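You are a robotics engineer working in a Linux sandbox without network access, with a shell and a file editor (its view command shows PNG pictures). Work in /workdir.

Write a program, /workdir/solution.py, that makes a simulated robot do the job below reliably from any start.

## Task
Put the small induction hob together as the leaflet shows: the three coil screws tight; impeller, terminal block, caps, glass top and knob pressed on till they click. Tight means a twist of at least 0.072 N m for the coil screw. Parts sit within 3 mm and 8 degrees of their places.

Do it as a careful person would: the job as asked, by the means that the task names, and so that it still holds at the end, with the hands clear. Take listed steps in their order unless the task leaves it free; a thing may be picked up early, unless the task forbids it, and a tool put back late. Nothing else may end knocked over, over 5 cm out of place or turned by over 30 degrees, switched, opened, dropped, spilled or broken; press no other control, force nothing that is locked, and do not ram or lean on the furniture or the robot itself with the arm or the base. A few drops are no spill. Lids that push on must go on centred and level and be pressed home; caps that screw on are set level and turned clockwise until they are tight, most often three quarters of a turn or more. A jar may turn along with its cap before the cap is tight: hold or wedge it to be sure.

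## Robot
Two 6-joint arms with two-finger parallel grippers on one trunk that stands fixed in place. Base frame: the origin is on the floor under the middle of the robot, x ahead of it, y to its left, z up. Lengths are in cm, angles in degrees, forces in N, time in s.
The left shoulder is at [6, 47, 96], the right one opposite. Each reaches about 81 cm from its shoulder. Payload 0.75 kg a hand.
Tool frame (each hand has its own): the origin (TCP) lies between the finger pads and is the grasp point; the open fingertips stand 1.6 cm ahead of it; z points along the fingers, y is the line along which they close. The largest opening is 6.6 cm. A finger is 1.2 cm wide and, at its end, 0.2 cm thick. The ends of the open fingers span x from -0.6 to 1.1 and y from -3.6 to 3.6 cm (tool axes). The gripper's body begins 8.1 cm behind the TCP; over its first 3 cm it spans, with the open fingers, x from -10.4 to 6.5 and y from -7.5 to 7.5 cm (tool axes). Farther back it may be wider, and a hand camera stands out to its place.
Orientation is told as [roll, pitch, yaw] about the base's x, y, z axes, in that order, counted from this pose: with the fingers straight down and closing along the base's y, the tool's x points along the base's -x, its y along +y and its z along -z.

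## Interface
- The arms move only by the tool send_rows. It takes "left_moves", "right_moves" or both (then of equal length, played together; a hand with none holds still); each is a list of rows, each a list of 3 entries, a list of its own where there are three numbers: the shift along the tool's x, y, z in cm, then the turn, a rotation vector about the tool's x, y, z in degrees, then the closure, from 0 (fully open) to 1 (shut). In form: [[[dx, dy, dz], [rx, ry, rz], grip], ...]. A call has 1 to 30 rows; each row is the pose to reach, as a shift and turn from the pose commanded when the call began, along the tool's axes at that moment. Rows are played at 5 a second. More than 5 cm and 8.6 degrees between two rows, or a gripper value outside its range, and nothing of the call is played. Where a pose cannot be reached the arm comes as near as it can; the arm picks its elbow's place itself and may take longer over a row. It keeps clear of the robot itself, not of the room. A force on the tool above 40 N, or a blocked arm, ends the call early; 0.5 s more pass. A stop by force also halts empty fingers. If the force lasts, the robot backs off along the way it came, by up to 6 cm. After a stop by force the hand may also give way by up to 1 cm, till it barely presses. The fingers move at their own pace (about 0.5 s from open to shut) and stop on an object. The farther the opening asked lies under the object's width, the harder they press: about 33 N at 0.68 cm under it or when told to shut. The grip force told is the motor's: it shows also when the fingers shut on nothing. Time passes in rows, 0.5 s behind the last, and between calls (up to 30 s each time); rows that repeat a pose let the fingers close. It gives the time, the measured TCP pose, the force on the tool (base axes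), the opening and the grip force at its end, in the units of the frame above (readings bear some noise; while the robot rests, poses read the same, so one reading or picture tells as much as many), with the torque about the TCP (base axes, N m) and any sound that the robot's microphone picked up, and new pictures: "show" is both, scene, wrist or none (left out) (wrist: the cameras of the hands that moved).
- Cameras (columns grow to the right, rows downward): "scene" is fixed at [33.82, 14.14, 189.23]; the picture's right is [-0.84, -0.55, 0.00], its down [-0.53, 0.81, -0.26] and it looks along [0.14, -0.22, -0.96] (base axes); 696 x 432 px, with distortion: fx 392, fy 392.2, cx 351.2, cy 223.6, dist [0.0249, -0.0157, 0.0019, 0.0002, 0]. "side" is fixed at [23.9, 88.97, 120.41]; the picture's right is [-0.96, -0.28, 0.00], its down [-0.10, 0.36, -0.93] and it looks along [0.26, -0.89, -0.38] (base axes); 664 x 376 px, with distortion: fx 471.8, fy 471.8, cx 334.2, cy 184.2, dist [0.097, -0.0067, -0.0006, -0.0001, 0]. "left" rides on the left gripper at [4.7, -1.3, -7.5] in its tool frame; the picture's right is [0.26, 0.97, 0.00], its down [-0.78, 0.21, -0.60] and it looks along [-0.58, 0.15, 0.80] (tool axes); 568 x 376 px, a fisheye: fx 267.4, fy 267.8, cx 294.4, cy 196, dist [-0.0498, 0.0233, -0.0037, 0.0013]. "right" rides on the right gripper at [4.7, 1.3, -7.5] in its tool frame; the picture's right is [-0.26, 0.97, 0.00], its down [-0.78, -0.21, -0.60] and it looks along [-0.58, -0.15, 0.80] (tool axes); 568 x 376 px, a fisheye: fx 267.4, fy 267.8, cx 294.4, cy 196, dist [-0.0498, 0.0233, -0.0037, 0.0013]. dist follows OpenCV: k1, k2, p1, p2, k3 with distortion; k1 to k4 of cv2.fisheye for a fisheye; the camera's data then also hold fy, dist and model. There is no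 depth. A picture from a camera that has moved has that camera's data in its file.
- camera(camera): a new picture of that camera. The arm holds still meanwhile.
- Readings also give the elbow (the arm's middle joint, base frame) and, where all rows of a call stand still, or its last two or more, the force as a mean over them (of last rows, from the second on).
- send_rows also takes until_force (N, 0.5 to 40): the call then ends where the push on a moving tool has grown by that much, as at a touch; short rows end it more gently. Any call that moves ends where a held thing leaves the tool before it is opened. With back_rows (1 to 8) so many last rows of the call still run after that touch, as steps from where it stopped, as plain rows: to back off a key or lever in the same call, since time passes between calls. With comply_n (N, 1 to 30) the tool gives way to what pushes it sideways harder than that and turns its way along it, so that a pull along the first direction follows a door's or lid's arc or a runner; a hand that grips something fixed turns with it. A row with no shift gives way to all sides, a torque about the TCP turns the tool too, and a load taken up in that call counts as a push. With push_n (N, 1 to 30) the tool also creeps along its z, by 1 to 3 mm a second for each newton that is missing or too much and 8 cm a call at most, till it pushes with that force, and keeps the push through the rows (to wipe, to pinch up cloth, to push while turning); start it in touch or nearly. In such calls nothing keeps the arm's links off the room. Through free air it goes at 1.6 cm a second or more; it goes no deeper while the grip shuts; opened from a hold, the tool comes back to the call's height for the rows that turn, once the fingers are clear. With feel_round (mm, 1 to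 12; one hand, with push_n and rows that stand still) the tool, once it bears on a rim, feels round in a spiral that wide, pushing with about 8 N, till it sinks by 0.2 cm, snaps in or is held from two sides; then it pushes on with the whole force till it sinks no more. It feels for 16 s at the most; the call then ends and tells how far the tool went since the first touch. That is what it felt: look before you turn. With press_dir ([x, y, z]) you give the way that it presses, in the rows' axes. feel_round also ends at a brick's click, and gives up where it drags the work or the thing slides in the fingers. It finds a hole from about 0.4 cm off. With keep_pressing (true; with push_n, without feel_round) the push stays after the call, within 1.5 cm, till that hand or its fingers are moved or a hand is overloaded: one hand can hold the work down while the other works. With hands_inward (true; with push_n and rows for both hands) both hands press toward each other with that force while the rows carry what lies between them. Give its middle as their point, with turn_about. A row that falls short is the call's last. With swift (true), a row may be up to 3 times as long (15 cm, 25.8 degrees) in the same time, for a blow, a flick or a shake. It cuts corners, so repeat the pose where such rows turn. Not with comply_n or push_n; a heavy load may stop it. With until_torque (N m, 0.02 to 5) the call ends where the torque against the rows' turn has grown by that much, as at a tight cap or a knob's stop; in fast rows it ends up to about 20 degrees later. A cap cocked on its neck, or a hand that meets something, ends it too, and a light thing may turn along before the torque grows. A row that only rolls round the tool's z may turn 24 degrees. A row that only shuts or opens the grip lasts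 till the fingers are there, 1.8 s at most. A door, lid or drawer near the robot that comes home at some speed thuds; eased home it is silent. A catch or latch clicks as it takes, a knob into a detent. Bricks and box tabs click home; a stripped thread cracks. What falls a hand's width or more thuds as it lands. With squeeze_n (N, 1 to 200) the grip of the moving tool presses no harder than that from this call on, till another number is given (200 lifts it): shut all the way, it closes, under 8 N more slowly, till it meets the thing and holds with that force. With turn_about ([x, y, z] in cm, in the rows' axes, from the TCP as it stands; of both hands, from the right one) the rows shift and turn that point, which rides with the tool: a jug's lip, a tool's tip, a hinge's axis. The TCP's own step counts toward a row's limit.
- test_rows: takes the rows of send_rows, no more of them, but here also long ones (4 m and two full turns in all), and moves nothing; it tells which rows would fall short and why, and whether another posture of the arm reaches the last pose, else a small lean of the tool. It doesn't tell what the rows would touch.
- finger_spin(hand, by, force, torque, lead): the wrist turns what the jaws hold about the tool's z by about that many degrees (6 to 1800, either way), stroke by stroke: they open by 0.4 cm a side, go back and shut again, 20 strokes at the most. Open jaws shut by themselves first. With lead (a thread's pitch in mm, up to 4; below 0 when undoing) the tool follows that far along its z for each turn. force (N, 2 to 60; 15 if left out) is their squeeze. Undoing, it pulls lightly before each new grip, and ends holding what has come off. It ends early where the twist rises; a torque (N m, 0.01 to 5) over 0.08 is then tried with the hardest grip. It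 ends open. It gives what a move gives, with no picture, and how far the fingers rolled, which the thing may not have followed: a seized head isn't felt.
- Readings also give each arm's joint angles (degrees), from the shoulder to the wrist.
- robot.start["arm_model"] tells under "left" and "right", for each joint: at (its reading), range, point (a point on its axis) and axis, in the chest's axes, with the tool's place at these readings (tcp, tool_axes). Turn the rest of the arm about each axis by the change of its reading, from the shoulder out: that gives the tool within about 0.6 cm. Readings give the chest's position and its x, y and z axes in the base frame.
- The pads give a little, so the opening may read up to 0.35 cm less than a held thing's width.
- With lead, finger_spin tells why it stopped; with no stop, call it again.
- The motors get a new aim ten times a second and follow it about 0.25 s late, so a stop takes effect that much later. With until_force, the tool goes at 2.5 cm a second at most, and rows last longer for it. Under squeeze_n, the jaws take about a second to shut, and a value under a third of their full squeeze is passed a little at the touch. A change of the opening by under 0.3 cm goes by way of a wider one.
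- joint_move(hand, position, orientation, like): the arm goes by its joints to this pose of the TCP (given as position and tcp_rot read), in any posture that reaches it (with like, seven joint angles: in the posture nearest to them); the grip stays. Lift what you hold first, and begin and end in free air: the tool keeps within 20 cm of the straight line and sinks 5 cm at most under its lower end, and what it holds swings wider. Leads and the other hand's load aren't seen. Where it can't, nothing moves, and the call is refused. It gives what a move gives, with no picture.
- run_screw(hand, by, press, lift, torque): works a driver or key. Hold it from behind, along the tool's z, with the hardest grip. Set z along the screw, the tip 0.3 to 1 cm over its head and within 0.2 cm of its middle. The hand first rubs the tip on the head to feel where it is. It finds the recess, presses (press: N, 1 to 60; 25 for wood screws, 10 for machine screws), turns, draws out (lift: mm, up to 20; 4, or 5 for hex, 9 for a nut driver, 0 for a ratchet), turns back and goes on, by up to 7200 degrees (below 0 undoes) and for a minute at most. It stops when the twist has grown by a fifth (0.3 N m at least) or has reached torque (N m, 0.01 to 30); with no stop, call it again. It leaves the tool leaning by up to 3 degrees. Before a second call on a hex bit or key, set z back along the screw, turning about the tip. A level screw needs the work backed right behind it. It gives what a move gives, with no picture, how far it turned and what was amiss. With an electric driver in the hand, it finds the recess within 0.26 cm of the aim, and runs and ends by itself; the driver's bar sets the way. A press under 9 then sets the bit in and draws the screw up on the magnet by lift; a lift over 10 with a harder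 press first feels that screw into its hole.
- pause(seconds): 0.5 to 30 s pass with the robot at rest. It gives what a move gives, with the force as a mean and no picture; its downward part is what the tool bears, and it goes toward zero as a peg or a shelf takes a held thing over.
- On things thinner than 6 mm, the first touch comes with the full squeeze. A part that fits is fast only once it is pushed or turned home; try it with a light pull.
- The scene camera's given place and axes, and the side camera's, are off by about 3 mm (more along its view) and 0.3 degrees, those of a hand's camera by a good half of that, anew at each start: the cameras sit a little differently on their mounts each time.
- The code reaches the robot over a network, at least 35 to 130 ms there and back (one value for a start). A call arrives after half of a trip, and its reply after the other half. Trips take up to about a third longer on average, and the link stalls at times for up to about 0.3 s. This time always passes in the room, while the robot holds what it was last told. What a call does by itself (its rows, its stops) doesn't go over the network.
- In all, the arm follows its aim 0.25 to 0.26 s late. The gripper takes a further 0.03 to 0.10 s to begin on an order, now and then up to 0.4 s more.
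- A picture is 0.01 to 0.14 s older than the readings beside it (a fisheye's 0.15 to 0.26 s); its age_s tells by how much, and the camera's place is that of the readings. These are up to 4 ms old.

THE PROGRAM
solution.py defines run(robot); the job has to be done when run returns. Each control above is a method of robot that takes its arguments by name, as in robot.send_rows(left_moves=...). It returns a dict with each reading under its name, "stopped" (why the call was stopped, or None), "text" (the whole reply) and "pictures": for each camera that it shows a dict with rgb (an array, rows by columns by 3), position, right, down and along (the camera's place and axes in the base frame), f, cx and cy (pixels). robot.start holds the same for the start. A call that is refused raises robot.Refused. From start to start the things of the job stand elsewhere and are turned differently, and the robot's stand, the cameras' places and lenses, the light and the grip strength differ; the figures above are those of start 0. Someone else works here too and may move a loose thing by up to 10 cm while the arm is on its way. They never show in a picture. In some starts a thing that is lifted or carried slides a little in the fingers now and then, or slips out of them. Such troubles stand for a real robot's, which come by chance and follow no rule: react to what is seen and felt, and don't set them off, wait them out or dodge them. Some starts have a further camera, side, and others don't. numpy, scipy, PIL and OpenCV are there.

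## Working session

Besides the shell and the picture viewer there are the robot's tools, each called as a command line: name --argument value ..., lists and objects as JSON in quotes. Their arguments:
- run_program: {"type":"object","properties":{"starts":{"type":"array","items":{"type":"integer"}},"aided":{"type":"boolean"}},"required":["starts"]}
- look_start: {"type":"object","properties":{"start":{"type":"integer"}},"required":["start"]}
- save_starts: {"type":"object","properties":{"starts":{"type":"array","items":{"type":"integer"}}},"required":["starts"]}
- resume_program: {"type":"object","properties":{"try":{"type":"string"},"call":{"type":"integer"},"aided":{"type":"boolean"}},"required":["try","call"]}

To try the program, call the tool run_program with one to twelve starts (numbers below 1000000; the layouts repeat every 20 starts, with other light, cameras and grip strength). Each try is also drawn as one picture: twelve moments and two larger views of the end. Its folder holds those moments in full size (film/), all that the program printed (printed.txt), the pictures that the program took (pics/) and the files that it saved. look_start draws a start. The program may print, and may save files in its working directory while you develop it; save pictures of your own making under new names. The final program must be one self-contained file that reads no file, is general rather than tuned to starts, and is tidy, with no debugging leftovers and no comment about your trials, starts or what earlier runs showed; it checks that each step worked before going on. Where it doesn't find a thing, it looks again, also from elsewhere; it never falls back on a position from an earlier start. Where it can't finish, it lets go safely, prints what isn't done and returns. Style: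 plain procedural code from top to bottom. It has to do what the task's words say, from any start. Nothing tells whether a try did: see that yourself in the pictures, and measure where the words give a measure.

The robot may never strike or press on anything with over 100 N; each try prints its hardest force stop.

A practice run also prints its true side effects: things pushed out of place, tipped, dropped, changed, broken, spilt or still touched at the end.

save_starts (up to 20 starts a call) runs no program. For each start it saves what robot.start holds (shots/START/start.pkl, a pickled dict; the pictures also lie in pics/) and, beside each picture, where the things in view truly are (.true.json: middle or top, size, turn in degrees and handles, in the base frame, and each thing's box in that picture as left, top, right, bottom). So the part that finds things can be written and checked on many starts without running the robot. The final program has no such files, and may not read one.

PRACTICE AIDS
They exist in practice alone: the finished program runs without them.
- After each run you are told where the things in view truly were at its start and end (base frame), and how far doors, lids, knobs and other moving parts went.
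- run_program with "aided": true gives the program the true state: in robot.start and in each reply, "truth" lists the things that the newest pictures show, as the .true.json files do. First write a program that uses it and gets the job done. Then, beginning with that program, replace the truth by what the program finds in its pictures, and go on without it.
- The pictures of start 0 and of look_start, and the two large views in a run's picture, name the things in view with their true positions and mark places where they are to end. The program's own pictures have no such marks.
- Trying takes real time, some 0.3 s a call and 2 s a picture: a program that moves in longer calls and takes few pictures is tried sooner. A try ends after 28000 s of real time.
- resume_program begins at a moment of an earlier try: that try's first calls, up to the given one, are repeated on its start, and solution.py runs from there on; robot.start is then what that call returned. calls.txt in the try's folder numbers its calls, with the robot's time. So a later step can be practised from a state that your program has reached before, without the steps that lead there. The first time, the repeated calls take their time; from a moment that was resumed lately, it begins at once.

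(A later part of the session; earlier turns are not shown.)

```bash
cd /workdir && cat src/d_vision.py src/e_survey.py
```

```text
# ----------------------------------------------------------------------------
# Pictures: cameras, edges, and fitting shapes to them
# ----------------------------------------------------------------------------

# Sections of a finger in the tool's frame: z, least and most x, least and most y beyond the opening.
FINGER = np.array([[1.58, -0.36, 0.83, 0, 0.28], [-3.0, -2.05, 1.87, 0, 2.15], [-4.0, -2.45, 2.2, -0.1, 2.6],
                   [-4.5, -2.65, 3.0, -0.2, 3.2], [-5.5, -3.0, 3.6, -0.4, 3.6]])

# How far each error of an arm may lie off: its joints, its stand, the camera's place and turn.
ERROR_SPREAD = np.array([0.7, 0.6, 0.5, 2.3, 1.7, 2.6, 0.5, 0.3, 0.25] + [0.17] * 3 + [0.2] * 3)

# How far a thing that stands on the board may lie off: shift and turn.
FLAT = np.array([0.3, 0.3, 0.02, 0.01, 0.01, 3])


def finger_sections(gap, heights):
    """Corner points of both fingers, by side, height and corner."""
    bounds = [np.interp(-heights, -FINGER[:, 0], column) for column in FINGER.T[1:]]
    corners = np.array([[x, gap / 2 + y, heights] for x in bounds[:2] for y in bounds[2:]]).transpose(2, 0, 1)
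    return np.array([corners, corners * (1, -1, 1)])


def given_pose(picture):
    pose = shift(*picture["position"])
    pose[:3, :3] = Rotation.from_matrix(np.transpose([picture[key] for key in ("right", "down", "along")])).as_matrix()
    return pose


def place_view(view):
    """Set a hand camera's pose by its arm's readings and errors."""
    errors = view.arm.errors
    view.tool.pose = true_pose(view.arm, view.q)
    view.pose = view.tool.pose @ shift(*errors[9:12]) @ view.arm.mount @ turn(*errors[12:])


def project(view, points):
    lens, k = view.lens, view.lens["dist"]
    x, y, z = np.moveaxis(carry(inv(view.pose), points), -1, 0)
    if lens["model"] == "fisheye":
        radius = np.hypot(x, y) + 1e-9
        angle = np.arctan2(radius, z)
        scale = angle * np.polyval([*k[::-1], 1], angle * angle) / radius
        u, v = x * scale, y * scale
    else:
        x, y = x / z, y / z
        square = x * x + y * y
        scale = np.polyval([k[4], k[1], k[0], 1], np.minimum(square, 2))
        u = x * scale + 2 * k[2] * x * y + k[3] * (square + 2 * x * x)
        v = y * scale + 2 * k[3] * x * y + k[2] * (square + 2 * y * y)
    return np.stack([lens["f"] * u + lens["cx"], lens["fy"] * v + lens["cy"]], -1)


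def sample(image, pixels, method=cv2.INTER_LINEAR):
    return cv2.remap(image, pixels.astype(np.float32), None, method)


def mask_view(view):
    """Mark the pixels that show neither the picture's rim nor the fingers."""
    rows, columns = np.indices(view.image.shape[:2])
    free = np.ones(rows.shape, np.uint8)
    if view.arm:
        free[np.hypot(columns - view.lens["cx"], rows - view.lens["cy"]) > 1.02 * view.lens["f"]] = 0
        for finger in project(view, carry(view.tool.pose, finger_sections(view.gap + 0.2, np.linspace(1.8, -8, 21)))):
            for pair in zip(finger, finger[1:]):
                cv2.fillConvexPoly(free, cv2.convexHull(np.vstack(pair).round().astype(np.int32)), 0)
    view.free = cv2.erode(free, np.ones((5, 5)), borderValue=0).astype(np.float32)


def view_of(picture, arm=None):
    image = cv2.GaussianBlur(np.asarray(picture["rgb"], np.float32) / 128, (0, 0), 0.6)
    slopes = cv2.Scharr(image, -1, 1, 0) / 32, cv2.Scharr(image, -1, 0, 1) / 32
    ridges = ((slopes[0] + 1j * slopes[1]) ** 2).sum(-1)
    ridges /= cv2.dilate(abs(ridges), np.ones((3, 3))) + 0.025 ** 2
    view = SimpleNamespace(lens=picture, image=image, arm=arm, pose=given_pose(picture), slopes=slopes,
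                           ridges=np.dstack([ridges.real, ridges.imag]))
    if arm:
        view.q, view.gap, view.tool = arm.q, arm.gap, SimpleNamespace()
        place_view(view)
    mask_view(view)
    return view


def look(arm=None):
    """A new picture from a hand's camera or, with no arm, from the scene camera."""
    if arm:
        return view_of(stay(arm, show="wrist")["pictures"][arm.name], arm)
    return view_of(link.robot.camera(camera="scene")["pictures"]["scene"])


def sighting(view, thing, others=()):
    """A view, a thing, and those of its edges that the view should show."""
    eye = carry(inv(thing.pose), view.pose[:3, 3])
    edges = edges_of(thing.shape, eye)
    edges = edges[sample(view.free, project(view, carry(thing.pose, edges[None, :, :3])))[0] > 0.9]
    edges = edges[~hidden_by(thing.shape, edges[:, :3], eye, -0.03)]
    for other in others:
        if other is not thing:
            to_other = inv(other.pose) @ thing.pose
            edges = edges[~hidden_by(other.shape, carry(to_other, edges[:, :3]), carry(to_other, eye), -0.03)]
    return view, thing, edges


def finger_sighting(view):
    """The edges of the open fingers, which tell how the camera sits on the hand."""
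    edges = []
    for side in (1, -1):
        inner = view.gap / 2 + 0.105
        for start, end, count in (((0.76, inner + 0.03, 1.87), (1.825, inner + 1.86, -3.03), 25),
                                  ((-0.29, inner, 1.87), (-1.205, inner, -3.03), 25),
                                  ((-0.1, inner, 1.87), (0.76, inner, 1.87), 7)):
            start, end = np.array([start, end]) * (1, side, 1)
            edges += [[*(start + share * (end - start)), *(end - start) / count] for share in np.linspace(0.04, 0.8, count)]
    return view, view.tool, np.array(edges)


def edge_motion(view, thing, edges):
    """For each edge point: its pixel, how that moves per nudge of the thing, the way across the edge, and a weight."""
    points = edges[:, None, :3]
    pixels = project(view, carry(thing.pose, points + 1e-3 * np.eye(4, 3)))
    per_shift = (pixels[:, :3] - pixels[:, 3:]) * 1e3
    along = np.einsum("nij,ni->nj", per_shift, edges[:, 3:])
    length = norm(along, axis=1) + 1e-9
    per_turn = np.radians(np.cross(points, per_shift.swapaxes(1, 2))).swapaxes(1, 2)
    return pixels[:, 3], np.hstack([per_shift, per_turn]), along[:, ::-1] * (1, -1) / length[:, None], np.minimum(length / 4, 1)


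def edge_offsets(view, thing, edges, width):
    """For each edge point: pixels moved per nudge of the thing, pixels to the picture's edge, support, weight."""
    pixels, per_nudge, across, weight = edge_motion(view, thing, edges)
    steps = np.arange(-round(2.5 * width + 1), round(2.5 * width + 1) + 0.1, 0.5)
    line = pixels[:, None] + steps[:, None] * across[:, None]
    by_column, by_row = (sample(slope, line, cv2.INTER_CUBIC) for slope in view.slopes)
    a, b = across.T[:, :, None, None]
    strength = ((by_column * a + by_row * b) ** 2).sum(-1)
    clean = np.maximum(strength - 3 * ((by_row * a - by_column * b) ** 2).sum(-1), 0)
    if thing is not getattr(view, "tool", None):
        clean *= sample(view.free, line)
    before, here, after, clean = strength[:, :-2], strength[:, 1:-1], strength[:, 2:], clean[:, 1:-1]
    peak = (here > before) & (here >= after)
    place = steps[1:-1] + peak * 0.25 * (before - after) / np.minimum(before + after - 2 * here, -1e-12)
    share = peak * clean / (clean + 0.025 ** 2) * np.exp(-0.5 * (place / width) ** 2)
    support = np.minimum(share.sum(1), 1)
    share *= np.sqrt(clean)
    offset = (share * place).sum(1) / (share.sum(1) + 1e-12)
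    return np.einsum("nij,nj->ni", per_nudge, across), offset, support, weight


def support_of(sightings):
    """The share of the expected edges that the pictures do show."""
    found = expected = 0.0
    for view, thing, edges in sightings:
        if len(edges):
            _, _, support, weight = edge_offsets(view, thing, edges, 1.2)
            found, expected = found + support @ weight, expected + weight.sum()
    return found / (expected + 1)


def rough_guess(sightings, nudges, stiffness):
    """The numbers that lay the edges best onto the pictures, by random trials that close in on the best ones."""
    terms, normal, total = [], 0.0, 1e-9
    for entry, per_number in zip(sightings, nudges.swapaxes(0, 1)):
        pixels, per_nudge, across, weight = edge_motion(*entry)
        kept = np.diff(np.cumsum(weight).astype(int), prepend=-1) > 0
        motion = np.einsum("ki,nij->knj", per_number, per_nudge[kept]).reshape(len(stiffness), -1)
        terms.append((entry[0], pixels[kept], motion, polar(1, 2 * bearing(across[kept].T)).T.ravel()))
        normal, total = normal + motion @ motion.T, total + kept.sum()
    chance = np.random.default_rng(0)
    best = np.zeros((20, len(stiffness)))
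    for blur in (1e3, 3, 2, 1.2, 0.7):
        scatter = chance.multivariate_normal(0 * stiffness, inv(np.diag(stiffness) / 2 + normal / total / blur ** 2), (60, 20))
        guesses = np.vstack([best[:1], *(best + scatter)])
        merit = -0.5 * guesses ** 2 @ stiffness
        for view, pixels, motion, ways in terms:
            found = sample(view.ridges * view.free[..., None], pixels + (guesses @ motion).reshape(len(guesses), -1, 2))
            merit += found.reshape(len(guesses), -1) @ ways
        best = guesses[np.argsort(-merit)[:20]]
    return best[0]


def adjust(sightings, arrange, spread, widths=(1.5, 1.2, 1, 1), start=None):
    """Find the numbers, each near zero by its spread, for which arrange() lays the edges onto the pictures."""
    sightings = [entry for entry in sightings if len(entry[2])]
    stiffness = np.asarray(spread, float) ** -2
    numbers = 0 * stiffness if start is None else start
    trials = []
    for change in 1e-4 * np.eye(len(numbers) + 1, len(numbers)):
        arrange(numbers + change)
        trials.append([inv(view.pose) @ thing.pose for view, thing, _ in sightings])
    trials = np.reshape(trials, (len(trials), -1, 4, 4))
    nudges = 1e4 * (inv(trials[-1]) @ trials[:-1])[..., [0, 1, 2, 2, 0, 1], [3, 3, 3, 1, 2, 0]]
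    nudges[..., 3:] = np.degrees(nudges[..., 3:])
    if start is None:
        numbers = rough_guess(sightings, nudges, stiffness)
        arrange(numbers)
    for width in widths:
        normal, pull = np.diag(stiffness), -numbers * stiffness
        for i, entry in enumerate(sightings):
            per_nudge, offset, support, weight = edge_offsets(*entry, width)
            per_number = per_nudge @ nudges[:, i].T
            weight = weight * support / (support + 0.3) / (0.5 + width) ** 2
            normal += per_number.T @ (per_number * weight[:, None])
            pull += per_number.T @ (offset * weight)
        numbers += np.linalg.solve(normal, pull)
        arrange(numbers)
    return numbers


def refit(thing, views, spread, others=()):
    """Correct a thing's pose by the pictures; gives the support for it."""
    start = thing.pose

    def arrange(numbers):
        thing.pose = start @ nudge(numbers)

    sightings = [sighting(view, thing, others) for view in views]
    adjust(sightings, arrange, spread)
    return support_of(sightings)


def grid_of(corner, counts, cell):
    """Points of a level grid."""
    return np.dstack([*np.indices(counts), np.zeros(counts)]) * cell + corner


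def plan_view(views, grid, z):
    """What the views show at a level: edges (their doubled direction, as two numbers) and colour."""
    points = cv2.resize(grid, None, fx=0.25, fy=0.25) + (0, 0, z)
    fine = np.dstack(np.indices(grid.shape[:2])[::-1]).astype(np.float32) / 4 - 0.375
    total, weights, ones = np.zeros((5, *grid.shape[:2]), np.float32), 1e-3, np.ones(3, np.float32)
    for view in views:
        steepness = (view.pose[2, 3] - z) / norm(points - view.pose[:3, 3], axis=-1)
        pixels, weight = (cv2.remap(layer.astype(np.float32), fine, None, cv2.INTER_LINEAR, borderMode=cv2.BORDER_REPLICATE)
                          for layer in (project(view, points), steepness ** 4))
        weight *= sample(view.free, pixels)
        colour = sample(view.image, pixels)
        smooth = cv2.GaussianBlur(colour, (0, 0), 0.7) / 32
        a, b = cv2.Scharr(smooth, -1, 0, 1), cv2.Scharr(smooth, -1, 1, 0)
        edge = np.array([(a * a - b * b) @ ones, (2 * a * b) @ ones])
        total[:2] += edge * (weight / (cv2.magnitude(*edge) + 0.08 ** 2))
        total[2:] += weight * cv2.split(colour)
        weights = weights + weight
    return total / weights


def match(shape, views, middle, reach, yaws, cell):
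    """Score a level shape by its top edges at every cell within reach of the middle, for each yaw."""
    above = np.array([0.0, 0.0, 1e3])
    edges = edges_of([solid._replace(use=solid.use.replace("s", "")) for solid in shape], above)
    edges = edges[~hidden_by(shape, edges[:, :3], above, -0.03)]
    lengths = np.cumsum(norm(edges[:, 3:], axis=1))
    edges = edges[np.searchsorted(lengths, np.arange(0, lengths[-1], max(cell, lengths[-1] / 250)))]
    rim = int(norm(edges[:, :2], axis=1).max() / cell) + 2
    nx, ny = (np.ones(2) * reach / cell).astype(int)
    half = np.array([nx, ny]) + rim
    grid = grid_of((*(middle[:2] - half * cell), 0), 2 * half + 1, cell)
    levels = (edges[:, 2] / cell).round().astype(int)
    plans = {level: plan_view(views, grid, middle[2] + level * cell) for level in set(levels)}
    scores = np.zeros((len(yaws), 2 * nx + 1, 2 * ny + 1), np.float32)
    for score, yaw in zip(scores, yaws):
        corners = (carry(turn(z=yaw), edges[:, :3])[:, :2] / cell).round().astype(int) + rim
        for (i, j), level, (a, b) in zip(corners, levels, polar(-1, 2 * (bearing(edges[:, 3:].T) + yaw)).T.tolist()):
            window = plans[level][:, i:i + 2 * nx + 1, j:j + 2 * ny + 1]
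            score += a * window[0] + b * window[1]
    return scores / len(edges), grid[rim:-rim, rim:-rim] + (0, 0, middle[2])


def best_match(shape, views, middle, reach, yaws, cell):
    scores, places = match(shape, views, middle, reach, yaws, cell)
    k, i, j = np.unravel_index(scores.argmax(), scores.shape)
    return scores[k, i, j], shift(*places[i, j]) @ turn(z=yaws[k])


# ----------------------------------------------------------------------------
# Finding things
# ----------------------------------------------------------------------------

bench = SimpleNamespace(board=None, base=None, glass=None, things=[], rests=[])

# The share of a thing's edges and colour that must be seen for it to count as found.
SURE = 0.38


def thing_at(shape, pose, name=None):
    return SimpleNamespace(name=name, shape=shape, pose=pose)


def level():
    return bench.board.pose[2, 3]


def rest_pose(arm):
    return hand_at(arm.shoulder + (27, 0, 2), 0)


def find_board(view):
    """The board as the scene camera shows it; the size of the coil's disc tells its height."""
    middle = (arms["left"].shoulder + arms["right"].shoulder) / 2 + (48, 0, 0)
    discs = [best_match(COIL[:1], [view], middle - (0, 0, drop), (30, 60), [0], 0.4) for drop in np.arange(3, 40, 1.5)]
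    middle[2] = max(discs, key=lambda disc: disc[0])[1][2, 3] - 1
    rough = best_match(BOARD, [view], middle, 25, np.arange(-90, 90), 0.7)[1]
    boards = [best_match(BOARD, [view], rough[:3, 3] + (0, 0, rise), 4, yaw_of(rough) + np.arange(-2, 2.2, 0.5), 0.35)
              for rise in np.arange(-4, 4.1, 0.5)]
    return thing_at(BOARD, max(boards, key=lambda board: board[0])[1])


def viewpoint(arm, place, swing, height=11):
    """A pose from which a hand's camera sees a place, facing by a swing beside the way from the shoulder."""
    way = place[:2] - arm.shoulder[:2]
    tip = way - polar(6, bearing(way) + swing)
    lean = np.clip((norm(tip) - 48) * 1.5, -10, 14)
    tip = arm.shoulder[:2] + polar(min(norm(tip), 60), bearing(tip))
    return hand_at((*tip, level() + height), bearing(way) + swing, lean)


def board_viewpoints(arm):
    """Poses from which a hand's camera covers its half of the board, from the outer end inward."""
    side = np.sign(arm.shoulder[1])
    return [viewpoint(arm, carry(bench.board.pose, (x, side * y, 0)), side * (18, -18)[number % 2], 11 if number else 17)
            for number, (x, y) in enumerate(((-9, 38), (9, 36), (8, 21), (-9, 24), (-10, 8), (4, 4)))]


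def working_viewpoints(arm):
    """Poses over the near side of the board in which the wrist is rolled and leaned as it is at work."""
    side = np.sign(arm.shoulder[1])
    poses = []
    for y, swing, lean in (9, 0, 30), (11, 60, 25), (12, 135, 0), (14, -60, 25), (22, -135, 0), (36, -90, 0):
        place = carry(bench.board.pose, (-9, side * y, 10.5))
        poses.append(hand_at(place, bearing(place - arm.shoulder) - side * swing, lean))
    return poses


def look_from(arm, poses):
    """Pictures from each of these poses above the things."""
    arm.grip = 0.0
    travel({arm.name: poses[0]})
    views = [look(arm)]
    for pose in poses[1:]:
        go(arm, pose)
        views.append(look(arm))
    return views


def features_of(view):
    """Distinct spots in a picture laid flat on the board: their places there, rays and descriptions."""
    cell = 0.13
    corner = (*(view.pose[:2, 3] + 15 * view.pose[:2, 2] - 32), level())
    grid = grid_of(corner, (500, 500), cell)
    pixels = project(view, grid)
    usable = (sample(view.free, pixels) > 0.9) & (norm(grid - view.pose[:3, 3], axis=-1) < 42)
    grey = np.sqrt(sample(view.image, pixels, cv2.INTER_CUBIC).mean(-1).clip(0, 2)) * 180
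    spots, descriptions = cv2.SIFT_create(1500, contrastThreshold=0.006).detectAndCompute(
        grey.astype(np.uint8), cv2.erode(usable.astype(np.uint8), np.ones((9, 9))))
    places = np.array([(spot.pt[1], spot.pt[0], 0) for spot in spots]) * cell + corner
    return places, carry(inv(view.pose), places), descriptions


def align_arms(views):
    """Fit the arms' errors so that the rays to each spot that two pictures share meet; gives the spots."""
    features = [features_of(view) for view in views]
    numbers, rays = [], []
    for (i, first), (j, second) in itertools.combinations(enumerate(features), 2):
        near = (cdist(first[0], second[0]) < 8).astype(np.uint8)
        for best, *rest in filter(None, cv2.BFMatcher().knnMatch(first[2], second[2], 2, near)):
            if rest and best.distance < min(0.7 * rest[0].distance, 220):
                numbers.append((i, j))
                rays.append((first[1][best.queryIdx], second[1][best.trainIdx]))
    numbers, rays = np.transpose(numbers), np.swapaxes(rays, 0, 1)

    def crossings():
        poses = np.array([view.pose for view in views])[numbers]
        (a, b), (u, v) = poses[..., :3, 3], np.einsum("knij,knj->kni", poses[..., :3, :3], rays)
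        normal = np.cross(u, v)
        size = norm(normal, axis=1)
        return ((b - a) * normal).sum(1) / size, a + u * ((np.cross(b - a, v) * normal).sum(1) / size ** 2)[:, None]

    def misfit(errors, weights):
        set_errors(errors, views)
        return np.r_[crossings()[0] * weights, errors / np.tile(ERROR_SPREAD, 2)]

    errors = np.r_[arms["left"].errors, arms["right"].errors]
    for scale in (2, 1, 0.5, 0.3, 0.15, 0.1, 0.06, 0.06):
        weights = 1 / np.hypot(scale, crossings()[0])
        errors = least_squares(misfit, errors, args=(weights ** 2 * scale,), method="lm", ftol=1e-2).x
        set_errors(errors, views)
    gaps, spots = crossings()
    heights = spots[abs(gaps) < 0.08, 2]
    votes = (abs(heights - heights[:, None]) < 0.2).sum(1) * np.exp(-0.5 * (heights - level()) ** 2)
    bench.board.pose[2, 3] = heights[votes.argmax()]


def set_errors(numbers, views):
    for arm, errors in zip(arms.values(), numbers[:30].reshape(2, 15)):
        arm.errors = errors.copy()
    for view in views:
        place_view(view)


def calibrate(views, things, widths):
    """Fit both arms' errors, the board's height and the things' places to all the pictures at once."""
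    starts = [thing.pose for thing in things]

    def arrange(numbers):
        set_errors(numbers, views)
        for thing, start, (x, y, yaw) in zip(things, starts, numbers[31:].reshape(-1, 3)):
            thing.pose = start @ shift(x, y, numbers[30]) @ turn(z=yaw)

    numbers = np.r_[arms["left"].errors, arms["right"].errors, np.zeros(1 + 3 * len(things))]
    arrange(numbers)
    for view in views:
        mask_view(view)
    sightings = [sighting(view, thing, things) for view in views for thing in things] + [finger_sighting(view) for view in views]
    adjust(sightings, arrange, np.r_[ERROR_SPREAD, ERROR_SPREAD, np.ones(len(numbers) - 30)], widths, numbers)
    return support_of(sightings)


def blank_out(views, things):
    """Copies of the views in which these things are masked."""
    corners = np.array(list(itertools.product((1, -1), repeat=2)))[:, None]
    copies = []
    for view in views:
        free = view.free.copy()
        for thing in things:
            for solid in thing.shape:
                plan = corners * (solid.hx - solid.corner, solid.hy - solid.corner) + polar(solid.corner + 0.2, np.arange(0, 360, 20)).T
                plan = np.vstack([carry(turn(z=solid.yaw), np.insert(plan.reshape(-1, 2), 2, 0, axis=1))[:, :2] + solid[:2], outline(solid)[0]])
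                points = carry(thing.pose, np.vstack([np.insert(plan, 2, z, axis=1) for z in (solid.z0, solid.z1)]))
                points = points[(points - view.pose[:3, 3]) @ view.pose[:3, 2] > 0]
                if len(points):
                    cv2.fillConvexPoly(free, cv2.convexHull(project(view, points).round().astype(np.int32)), 0)
        copies.append(SimpleNamespace(**{**vars(view), "free": free}))
    return copies


def tint_map(tint, views, places, height):
    """How well the colour at a height above each place fits a tint, from 0 to 1."""
    board = np.dstack(plan_view(views, places[::4, ::4] * (1, 1, 0), level())[2:])
    board = np.median(board[board.min(-1) >= min(0.1, board.min(-1).max())], axis=0)
    colour = cv2.blur(np.dstack(plan_view(views, places, height)[2:]), (3, 3))
    return np.clip(np.log((colour + 0.02) / (board + 0.02)) @ tint, 0, 1)


def nearest_views(views, place, count=5):
    """The views that show a place from closest by."""
    def remoteness(view):
        return norm(view.pose[:3, 3] - place) + 20 * (1 - sample(view.free, project(view, place[None, None]))[0, 0])

    return sorted(views, key=remoteness)[:count]


def find(name, views, middle, reach, count=1):
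    """The likeliest things of a kind that stand within reach of the middle."""
    kind = KINDS[name]
    size = max(norm(solid[:2]) + max(solid.hx, solid.hy) for solid in kind.shape if "t" in solid.use)
    cell = min(0.08 + 0.03 * size, 0.4)
    yaws = np.linspace(0, kind.period, int(np.radians(kind.period) * size / cell / 1.5) + 1, endpoint=False)
    guesses = []
    for foot in kind.feet:
        scores, places = match(kind.shape, views, np.r_[middle[:2], level() + foot], reach, yaws, cell)
        fit = np.ones(places.shape[:2])
        if kind.tint:
            fit = 0.4 + 0.6 * tint_map(kind.tint, views, places, kind.shape[0].z1)
        best = scores.max(0) * fit
        for _ in range(3 + count):
            i, j = np.unravel_index(best.argmax(), best.shape)
            for flip in (0, kind.period / 2) if name in ("base", "fan frame") else (0,):
                thing = thing_at(kind.shape, shift(*places[i, j]) @ turn(z=yaws[scores[:, i, j].argmax()] + flip), name)
                support = refit(thing, nearest_views(views, places[i, j]), FLAT * (1, 1, 1, 1, 1, bool(kind.period) + 1e-4))
                thing.sureness = 0.6 * support * fit[i, j] + 0.4 * best[i, j]
                guesses.append(thing)
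            best[norm(places - places[i, j], axis=-1) < 1.2] = -1
    return [thing for thing in sorted(guesses, key=lambda thing: -thing.sureness)[:count] if thing.sureness > SURE]


def find_all(names, views):
    """Find these kinds of thing on the board one after the other, each in what the earlier ones leave in view."""
    things = []
    for name in names:
        found = find(name, views, bench.board.pose[:3, 3], abs(bench.board.pose[:2, :2]) @ BOARD[0][2:4] - 1.2, COUNTS.get(name, 1))
        things += found
        views = blank_out(views, found)
    return things


def survey():
    """Look the board over with all cameras, learn the arms' errors, and find every thing."""
    for arm in arms.values():
        go_through({arm.name: [shift(z=4) @ aimed(arm), rest_pose(arm)]})
    bench.board = find_board(look())
    views = [view for arm in arms.values() for view in look_from(arm, board_viewpoints(arm) + working_viewpoints(arm))]
    align_arms(views)
    yaws = yaw_of(bench.board.pose) + np.arange(-1.5, 1.6, 0.5)
    bench.board.pose = best_match(BOARD, views, bench.board.pose[:3, 3], 2.5, yaws, 0.3)[1]
    things = find_all(list(KINDS)[:3], views)
    for widths in (5, 5, 4, 4, 3, 3, 2, 2, 1.5, 1.5, 1), (2, 2, 1.5, 1.5, 1, 1, 1):
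        calibrate(views, [bench.board, *things], widths)
    bench.things = find_all(KINDS, views)
    calibrate(views, [bench.board, *bench.things], (2, 1.5, 1, 1))
    bench.glass, bench.base = bench.things[:2]
    bench.home = bench.base.pose
    for thing in bench.things:
        kind = KINDS[thing.name]
        askew = yaw_of(inv(bench.base.pose) @ thing.pose)
        thing.pose = thing.pose @ turn(z=(wrap(askew, kind.period) if kind.period else 0) - askew)
        if kind.rest:
            bench.rests.append(thing_at(kind.rest, thing.pose))
```

```bash
cd /workdir && cat src/f_plan.py src/g_slide.py
```

```text
# ----------------------------------------------------------------------------
# Planning: how to hold each part, and where the base has to stand for it
# ----------------------------------------------------------------------------

LEANS = np.array([0, 8, 14, 20, 25, 30, 35])
BASE_PLAN = [block(0, 0, 14.4, 12, 0, WALL.top)]

# Gripper's body, hand camera and bracket: least and most x, half width, and nearest z in the tool's frame.
BODY = [(-3.5, 3.5, 7.5, -8.1), (2.5, 6.8, 3.5, -7.0), (-10.4, -3, 2.6, -8.5)]

# take: the tool in the part's frame as it is picked up; put: the same as it is set in.
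Way = namedtuple("Way", "arm grip take put cost")


@functools.cache
def hand_cloud(gap):
    corners = finger_sections(gap, np.arange(FINGER[0, 0], FINGER[-1, 0], -0.35))
    points = [corners.reshape(-1, 3), ((corners + corners[:, :, [1, 3, 0, 2]]) / 2).reshape(-1, 3)]
    for x0, x1, half, z in BODY:
        points.append(list(itertools.product(np.linspace(x0, x1, 6), np.arange(-half, half + 0.1, half / round(half)), (z, z - 2.5))))
    return np.vstack(points)


def clearance(poses, gap, things):
    """Room to spare round the hand at each pose; the farther from the fingertips, the more is asked for."""
    cloud = hand_cloud(gap)
    margins = np.minimum(0.12 * (FINGERTIP[2] - cloud[:, 2]), 0.6)
    points = cloud @ poses[:, :3, :3].swapaxes(1, 2) + poses[:, None, :3, 3]
    room = np.ones(points.shape[:2])
    for thing in things:
        local = carry(inv(thing.pose), points)
        near = (local[..., 2] < max(solid.z1 for solid in thing.shape) + 1.5) & (norm(local[..., :2], axis=-1) < radius_of(thing.shape) + 1.5)
        room[near] = np.minimum(room[near], distance_to(thing.shape, local[near]))
    return (room - margins).min(1)


def radius_of(shape):
    return max(norm(outline(solid)[0], axis=1).max() for solid in shape)


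def strain(arm, poses):
    """How awkward it is for an arm to work at each pose: stretched out, or with the wrist rolled far."""
    wrists = wrist_of(arm, poses)
    stretch = norm(wrists, axis=-1)
    roll = abs(wrap(bearing(poses[..., :2, 1].T) - 90 - bearing(wrists.T))).T
    cost = (np.maximum(stretch - 54, 0) / 3) ** 2 + (roll / 150) ** 2
    return np.where((stretch < REACH - 0.3) & (roll < 155), cost, np.inf)


def distance_in_plan(plan, poses, points):
    points = points[np.unique((points[:, :2] / 0.6).round(), axis=0, return_index=True)[1]]
    local = (points - poses[:, None, :3, 3]) @ poses[:, :3, :3]
    return distance_to([solid._replace(z0=-99, z1=99) for solid in plan], local).min(1)


def room_for(plan, poses, things):
    """How far a shape stays from the things, seen from above, at each of its poses."""
    room = np.full(len(poses), np.inf)
    for thing in things:
        points = np.vstack([outline(solid)[0] for solid in thing.shape if "o" in solid.use])
        points = carry(thing.pose, np.insert(points, 2, 0, axis=1))
        points = points[cdist(points[:, :2], poses[:, :2, 3]).min(1) < radius_of(plan) + 2]
        if len(points):
            room = np.minimum(room, distance_in_plan(plan, poses, points))
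    return room


def inside_board(points):
    """How far points lie inside the board's rim."""
    return (BOARD[0][2:4] - abs(carry(inv(bench.board.pose), points)[..., :2])).min(-1)


def stands_firm(poses):
    """Whether the base has all its feet on the board."""
    feet = np.array([(x, y, 0) for x in (12.7, -12.7) for y in (10.3, -10.3)])
    return (inside_board(feet @ poses[:, :3, :3].swapaxes(1, 2) + poses[:, None, :3, 3]) > -0.2).all(1)


def lying_about():
    """All that is on the board beside the hob."""
    return [thing for thing in bench.things if thing is not bench.base] + bench.rests


def pose_grid(xs, ys, yaws):
    return np.array([shift(x, y) @ turn(z=yaw) for x, y, yaw in itertools.product(xs, ys, yaws)])


def turning_place():
    """Where the base can turn right round, hanging least over the board's rim, once the glass is aside."""
    places = bench.home @ pose_grid(np.arange(-8, 8, 0.25), np.arange(-8, 8, 0.25), [0])
    others = [thing for thing in lying_about() if thing is not bench.glass]
    room = room_for([drum(0, 0, radius_of(BASE_PLAN), 0, 1)], places, others)
    merit = 10 * np.minimum(room, 0.8) + inside_board(places[:, :3, 3]) - 0.1 * norm((places - bench.home)[:, :2, 3], axis=1)
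    return places[merit.argmax(), :3, 3]


def grasp(grip, yaw, lean):
    """The tool in a part's frame, with the lowest corner of the fingertips at the grip's height."""
    sine = np.sin(np.radians(lean))
    return hand_at(np.add(grip.tip, (*polar(min(1.2 * sine, 0.3), yaw), 0.53 * sine)), yaw, lean)


def ways_to_fit(part, seat, hob, loose):
    """All the ways to hold a part that are clear both where it lies and at its seat among the hob's parts."""
    ways = []
    for grip in KINDS[part.name].grips:
        for lean in LEANS[LEANS <= grip.lean]:
            grasps = np.array([grasp(grip, yaw, lean) for yaw in grip.yaws or ALL_ROUND])
            room_here = clearance(part.pose @ grasps, grip.opening, loose)
            room_there = clearance(seat @ grasps, grip.opening, [thing_at(hob, np.eye(4))])
            for arm in arms.values():
                costs = np.where(room_here > 0, strain(arm, part.pose @ grasps), np.inf) + (lean / 18) ** 2
                for i in np.flatnonzero(room_there > 0):
                    k = i if grip.yaws else costs.argmin()
                    if costs[k] < np.inf:
                        ways.append(Way(arm, grip, grasps[k], grasps[i], costs[k]))
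    return ways


def costs_of(ways, part, seat, stations, margin):
    """The cost of each way (rows) with the base at each station (columns), where its wall may bar the pick."""
    costs = np.full((len(ways) + 1, len(stations)), np.inf)
    for row, way in zip(costs, ways):
        row[:] = way.cost + strain(way.arm, stations @ seat @ way.put)
        close = (row < np.inf) & (norm((stations - part.pose)[:, :2, 3], axis=1) < 35)
        points = carry(part.pose @ way.take, hand_cloud(way.grip.opening))
        points = points[points[:, 2] < level() + WALL.top + 0.6]
        row[close] += np.where(distance_in_plan(BASE_PLAN, stations[close], points) < margin, np.inf, 0)
    return costs


def driving_lean(arm, heads):
    """How far the driver has to lean for the arm to reach screw heads at these points."""
    length = HAND + BELLY + 0.5
    wrists = heads + (0, 0, length) - arm.shoulder - arm.errors[6:9]
    return np.degrees(np.maximum(norm(wrists[..., :2], axis=-1) - np.sqrt(57.6 ** 2 - wrists[..., 2] ** 2), 0) / length)


def next_of(name, things):
    """Of the things of a kind, the one that is most in the base's way."""
    return min((thing for thing in things if thing.name == name), key=lambda thing: norm((thing.pose - bench.home)[:3, 3]))


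def nearest_arm(thing):
    return min(arms.values(), key=lambda arm: norm(thing.pose[:3, 3] - arm.shoulder))


def plan_stations(steps):
    """The base's pose for each of the steps that makes the whole of them easiest, counting its moves."""
    middle = turning_place()
    offsets = pose_grid(np.arange(-11, 3, 0.5), np.arange(-12, 12, 0.5), range(0, 360, 30))
    stations = shift(*middle) @ turn(z=yaw_of(bench.home)) @ offsets
    stations = np.vstack([[bench.base.pose], stations[stands_firm(stations)]])
    loose = lying_about()
    hob = bench.base.shape
    free = {id(thing): room_for(BASE_PLAN, stations, [thing]) > 0.45 for thing in loose}
    yaws = np.array([yaw_of(station) for station in stations]).round()
    tables = []
    for name, place, how in steps:
        usable = np.all(list(free.values()), axis=0)
        usable[0] = True
        loose = [thing for thing in loose if id(thing) in free]
        part = next_of(name, loose)
        if how == "drive":
            leans = driving_lean(nearest_arm(part), (stations @ (*place, 1))[:, :3])
            tables.append(np.where(usable, np.where(leans < 8.5, (leans / 4) ** 2, 100), 1e3))
            continue
        costs = np.full(len(stations), 1e3)
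        ways = ways_to_fit(part, shift(*place), hob, loose)
        costs[usable] = costs_of(ways, part, shift(*place), stations[usable], 1.2).min(0).clip(0, 100)
        tables.append(costs)
        hob = hob + moved(part.shape, *place)
        del free[id(part)]
    ahead, choices = np.zeros(len(stations)), []
    for costs in tables[::-1]:
        here = costs + ahead
        ahead, choice = here.copy(), np.arange(len(stations))
        for yaw in set(yaws):
            elsewhere = here + 1.5 + abs(wrap(yaws - yaw)) / 30
            better = (yaws == yaw) & (here > elsewhere.min())
            ahead[better], choice[better] = elsewhere.min(), elsewhere.argmin()
        choices.append(choice)
    return stations[list(itertools.accumulate(choices[::-1], lambda at, choice: choice[at], initial=0))[1:]]


# ----------------------------------------------------------------------------
# Getting about, and sliding the base and the glass over the board
# ----------------------------------------------------------------------------

def aloft(arm, pose):
    """The pose, raised so that the hand and what it holds are clear of everything on the board."""
    lowest = tip_of(pose)[2] if arm.held is None else min(tip_of(pose)[2], (pose @ arm.held)[2, 3] + 1)
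    return shift(z=max(level() + 11.5 - lowest, 0)) @ pose


def travel(goals):
    """Take one hand or both up, across and down to their goals; a hand without a goal first gets out of the way."""
    for hand, arm in arms.items():
        if hand not in goals and norm(miss(arm, rest_pose(arm))) > 3:
            go_through({hand: [aloft(arm, aimed(arm)), rest_pose(arm)]}, 4)
    go_through({hand: [aloft(arms[hand], aimed(arms[hand])), aloft(arms[hand], goal), goal] for hand, goal in goals.items()})


def on_board(pose):
    return shift(*pose[:2, 3], level()) @ turn(z=yaw_of(pose))


def track(poses):
    """Closely spaced poses on the board that lead through the given ones."""
    path = [on_board(poses[0])]
    for start, goal in zip(poses, poses[1:]):
        way, angle = (goal - start)[:2, 3], wrap(yaw_of(goal) - yaw_of(start))
        count = int(round(max(norm(way) / 0.8, abs(angle) / 3)))
        path += [on_board(shift(*way * i / count) @ start @ turn(z=angle * i / count)) for i in range(1, count + 1)]


def wall_holds():
    """Tool poses in the base's frame that pinch the top of its wall."""
    holds = []
    for side in range(4):
        depth, half = (WALL.y, WALL.x) if side % 2 else (WALL.x, WALL.y)
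        for along, facing, lean, cant in itertools.product(np.linspace(2.1 - half, half - 2.1, 11), (90, -90), (0, 15, 30), (0, 12, -12)):
            holds.append(turn(z=90 * side) @ shift(depth, along, WALL.top - 0.9) @ turn(y=cant) @ hand_at((0, 0, 0), facing, lean))
    return np.array(holds)


def stroke_costs(arm, holds, path, gap):
    """For each hold (rows), the worst strain from the path's start up to each of its poses (columns)."""
    costs = strain(arm, path @ holds[:, None]) + (np.array([tilt_of(hold @ DOWN) for hold in holds])[:, None] / 25) ** 2
    usable = np.flatnonzero(costs[:, 0] < np.inf)
    costs[usable[clearance(path[0] @ holds[usable], gap, bench.things + bench.rests) < 0.1]] = np.inf
    return np.maximum.accumulate(costs, axis=1)


def plan_stroke(path):
    """Holds for both hands that take the base farthest along a path, and the number of poses that they cover."""
    holds = wall_holds()
    left, right = (stroke_costs(arm, holds, path, 1.8) for arm in arms.values())
    bodies = (holds @ (-2, 0, -10, 1))[:, :3]
    apart = cdist(tip_of(holds), tip_of(holds))
    spans = np.where((cdist(bodies, bodies) > 22) & (apart > 15), 40 / (apart + 1), np.inf)
    for end in np.flatnonzero(stands_firm(path) | (np.arange(len(path)) == len(path) - 1))[::-1]:
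        pairs = left[:, end, None] + right[:, end] + spans
        if end and pairs.min() < np.inf:
            return dict(zip(arms, holds[list(np.unravel_index(pairs.argmin(), pairs.shape))])), end + 1
    raise Setback("no hold on the base")


def sliding_loads(tips, start, goal, friction):
    """Forces at one or two fingertips that slide a thing on four feet from one pose toward another."""
    feet = polar(16, np.arange(45, 360, 90)).T @ np.eye(2, 3)
    pulls = carry(goal, feet) - carry(start, feet)
    pulls *= friction / 4 / (norm(pulls, axis=1, keepdims=True) + 1e-9)
    moment = np.cross(carry(start, feet) - tips.mean(0), pulls).sum(0) * (0, 0, 1)
    levers = tips - tips.mean(0)
    return pulls.sum(0) / len(tips) + np.cross(moment, levers) / ((levers ** 2).sum() + 1e-9)


def felt_pose(holds):
    """Where the hands have the thing that they hold."""
    poses = [arms[hand].pose @ inv(hold) for hand, hold in holds.items()]
    tips, points = tip_of(np.array([arms[hand].pose for hand in holds])), tip_of(np.array(list(holds.values())))
    yaw = bearing(tips[1] - tips[0]) - bearing(points[1] - points[0]) if len(holds) > 1 else yaw_of(poses[0])
    return shift(*tips.mean(0)) @ turn(z=yaw) @ shift(*-points.mean(0))


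def take_hold(thing, holds, opening, width):
    """Look where a large thing stands and grip it; gives the holds as they came out."""
    hands = [arms[hand] for hand in holds]
    for arm in hands:
        arm.grip = closure(opening)
    travel({hand: shift(z=4) @ thing.pose @ hold for hand, hold in holds.items()})
    confirm(thing, [look(arm) for arm in hands])
    go_through({hand: [shift(z=2.4) @ thing.pose @ hold] for hand, hold in holds.items()})
    for arm in hands:
        learn_lead(arm)
    go_through({hand: [shift(z=z) @ thing.pose @ hold for z in (2.2, 0)] for hand, hold in holds.items()}, 0.8)
    if max(miss(arm, aimed(arm))[2] for arm in hands) > 0.45:
        raise Setback(f"the fingers landed on the {thing.name}")
    set_gap(hands, 0)
    if max(abs(arm.gap - width) for arm in hands) > 0.3 + 0.03 * width:
        raise Setback(f"the fingers missed the {thing.name}")
    return {arm.name: inv(on_board(thing.pose)) @ arm.pose for arm in hands}


def let_go(hands, opening):
    """Stop pushing, open the fingers where they are, and lift them clear."""
    for arm in hands:
        arm.load, arm.held = np.zeros(3), None
    follow({arm.name: [arm.pose] for arm in hands})
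    set_gap(hands, opening)
    go_through({arm.name: [shift(z=3.5) @ aimed(arm)] for arm in hands}, 1.2)


def slide(thing, holds, path, friction):
    """Slide a held thing along a path, pulling the harder the more it trails."""
    hands = [arms[hand] for hand in holds]
    extra = np.zeros((len(hands), 3))
    for poses in np.array_split(path[1:], np.ceil((len(path) - 1) / 3)):
        loads = sliding_loads(tip_of(np.array([arm.pose for arm in hands])), thing.pose, poses[-1], friction) + extra
        for arm, load in zip(hands, loads):
            arm.load = np.r_[load[:2], -2.5 * (thing is bench.base)]
        follow({hand: poses @ hold for hand, hold in holds.items()})
        thing.pose = on_board(felt_pose(holds))
        lags = -np.array([miss(arm, aimed(arm)) for arm in hands])
        note("slide", six_of(thing.pose)[[0, 1, 5]], six_of(poses[-1])[[0, 1, 5]], lags.ravel(), loads[:, :2].ravel())
        if norm(lags, axis=1).max() > 3.5:
            raise Setback(f"the {thing.name} does not slide")
        extra = np.clip(extra + 0.5 * lags, -5, 5)


def base_path(start, goal):
    """Straight to the goal or, to turn, by way of the turning place, with the feet kept on the board where there is room."""
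    if abs(wrap(yaw_of(goal) - yaw_of(start))) < 8:
        return track([start, goal])
    middle = turning_place()
    path = track([start, *[shift(*middle) @ turn(z=yaw_of(pose)) for pose in (start, goal)], goal])
    inward = max((polar(0.25, angle) for angle in range(0, 360, 10)), key=lambda way: inside_board(middle + (*way, 0)))
    room = np.cumprod([room_for(BASE_PLAN, shift(*inward * i) @ path, lying_about()) > 1 for i in range(1, 10)], axis=0).sum(0)
    room[[0, -1]] = 0
    numbers = np.arange(len(path))
    return np.array([shift(*inward * (room + abs(numbers - i)).min()) @ path[i] for i in numbers])


def move_base(station):
    """Bring the base to a station, stroke by stroke."""
    base = bench.base
    for _ in range(12):
        if abs(wrap(yaw_of(station) - yaw_of(base.pose))) < 3 and norm((station - base.pose)[:2, 3]) < 0.7:
            return
        path = base_path(base.pose, station)
        holds, count = plan_stroke(path)
        slide(base, take_hold(base, holds, 1.8, 0.4), path[:count], 8.5)
        let_go(arms.values(), 1.8)
    raise Setback("the base does not get to its station")


def handle_holds(sides=(1, -1)):
    """Tool poses in the glass's frame that span a handle."""
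    return np.array([hand_at((0.75, side * 13.3 + np.sign(facing) * 0.9 * np.tan(np.radians(lean)), 0.85), facing, lean)
                     for side in sides for facing in (90, -90) for lean in range(0, 40, 5)])


def move_glass(goal):
    """Slide the glass to a place on the board by one of its handles."""
    glass, holds = bench.glass, handle_holds()
    for _ in range(5):
        path = track([glass.pose, goal])
        if len(path) < 2:
            return
        costs = np.array([stroke_costs(arm, holds, path, 6.3) for arm in arms.values()])
        count = (costs < np.inf).any((0, 1)).sum()
        if count < 2:
            break
        hand, i = np.unravel_index(costs[..., count - 1].argmin(), costs.shape[:2])
        arm = list(arms.values())[hand]
        slide(glass, take_hold(glass, {arm.name: holds[i]}, 6.3, 4.95), path[:count], 3)
        let_go([arm], 6.3)
    raise Setback("the glass does not get to its place")


def put_glass_aside():
    """Slide the glass away from the base, as far as the board bears it well."""
    away = polar(1, bearing((bench.glass.pose - bench.base.pose)[:2, 3]))
    goals = np.array([shift(*away * distance) @ on_board(bench.glass.pose) for distance in np.arange(0, 12, 0.5)])
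    others = [thing for thing in lying_about() if thing is not bench.glass]
    fine = (inside_board(goals[:, :3, 3]) > 7) & (room_for(GLASS[:3], goals, others) > 1)
    move_glass(goals[np.cumprod(fine[1:]).sum()])


def confirm(thing, views, doubt=0.3):
    """Correct a thing's pose by close pictures."""
    before = thing.pose
    thing.pose = on_board(thing.pose)
    support = refit(thing, views, (doubt, doubt, 0.06, 0.12, 0.12, 4 * doubt), bench.things)
    note("confirm", thing.name, round(support, 2), six_of(inv(on_board(before)) @ thing.pose))
    if support < 0.35:
        raise Setback(f"the {thing.name} is not where it was")
```

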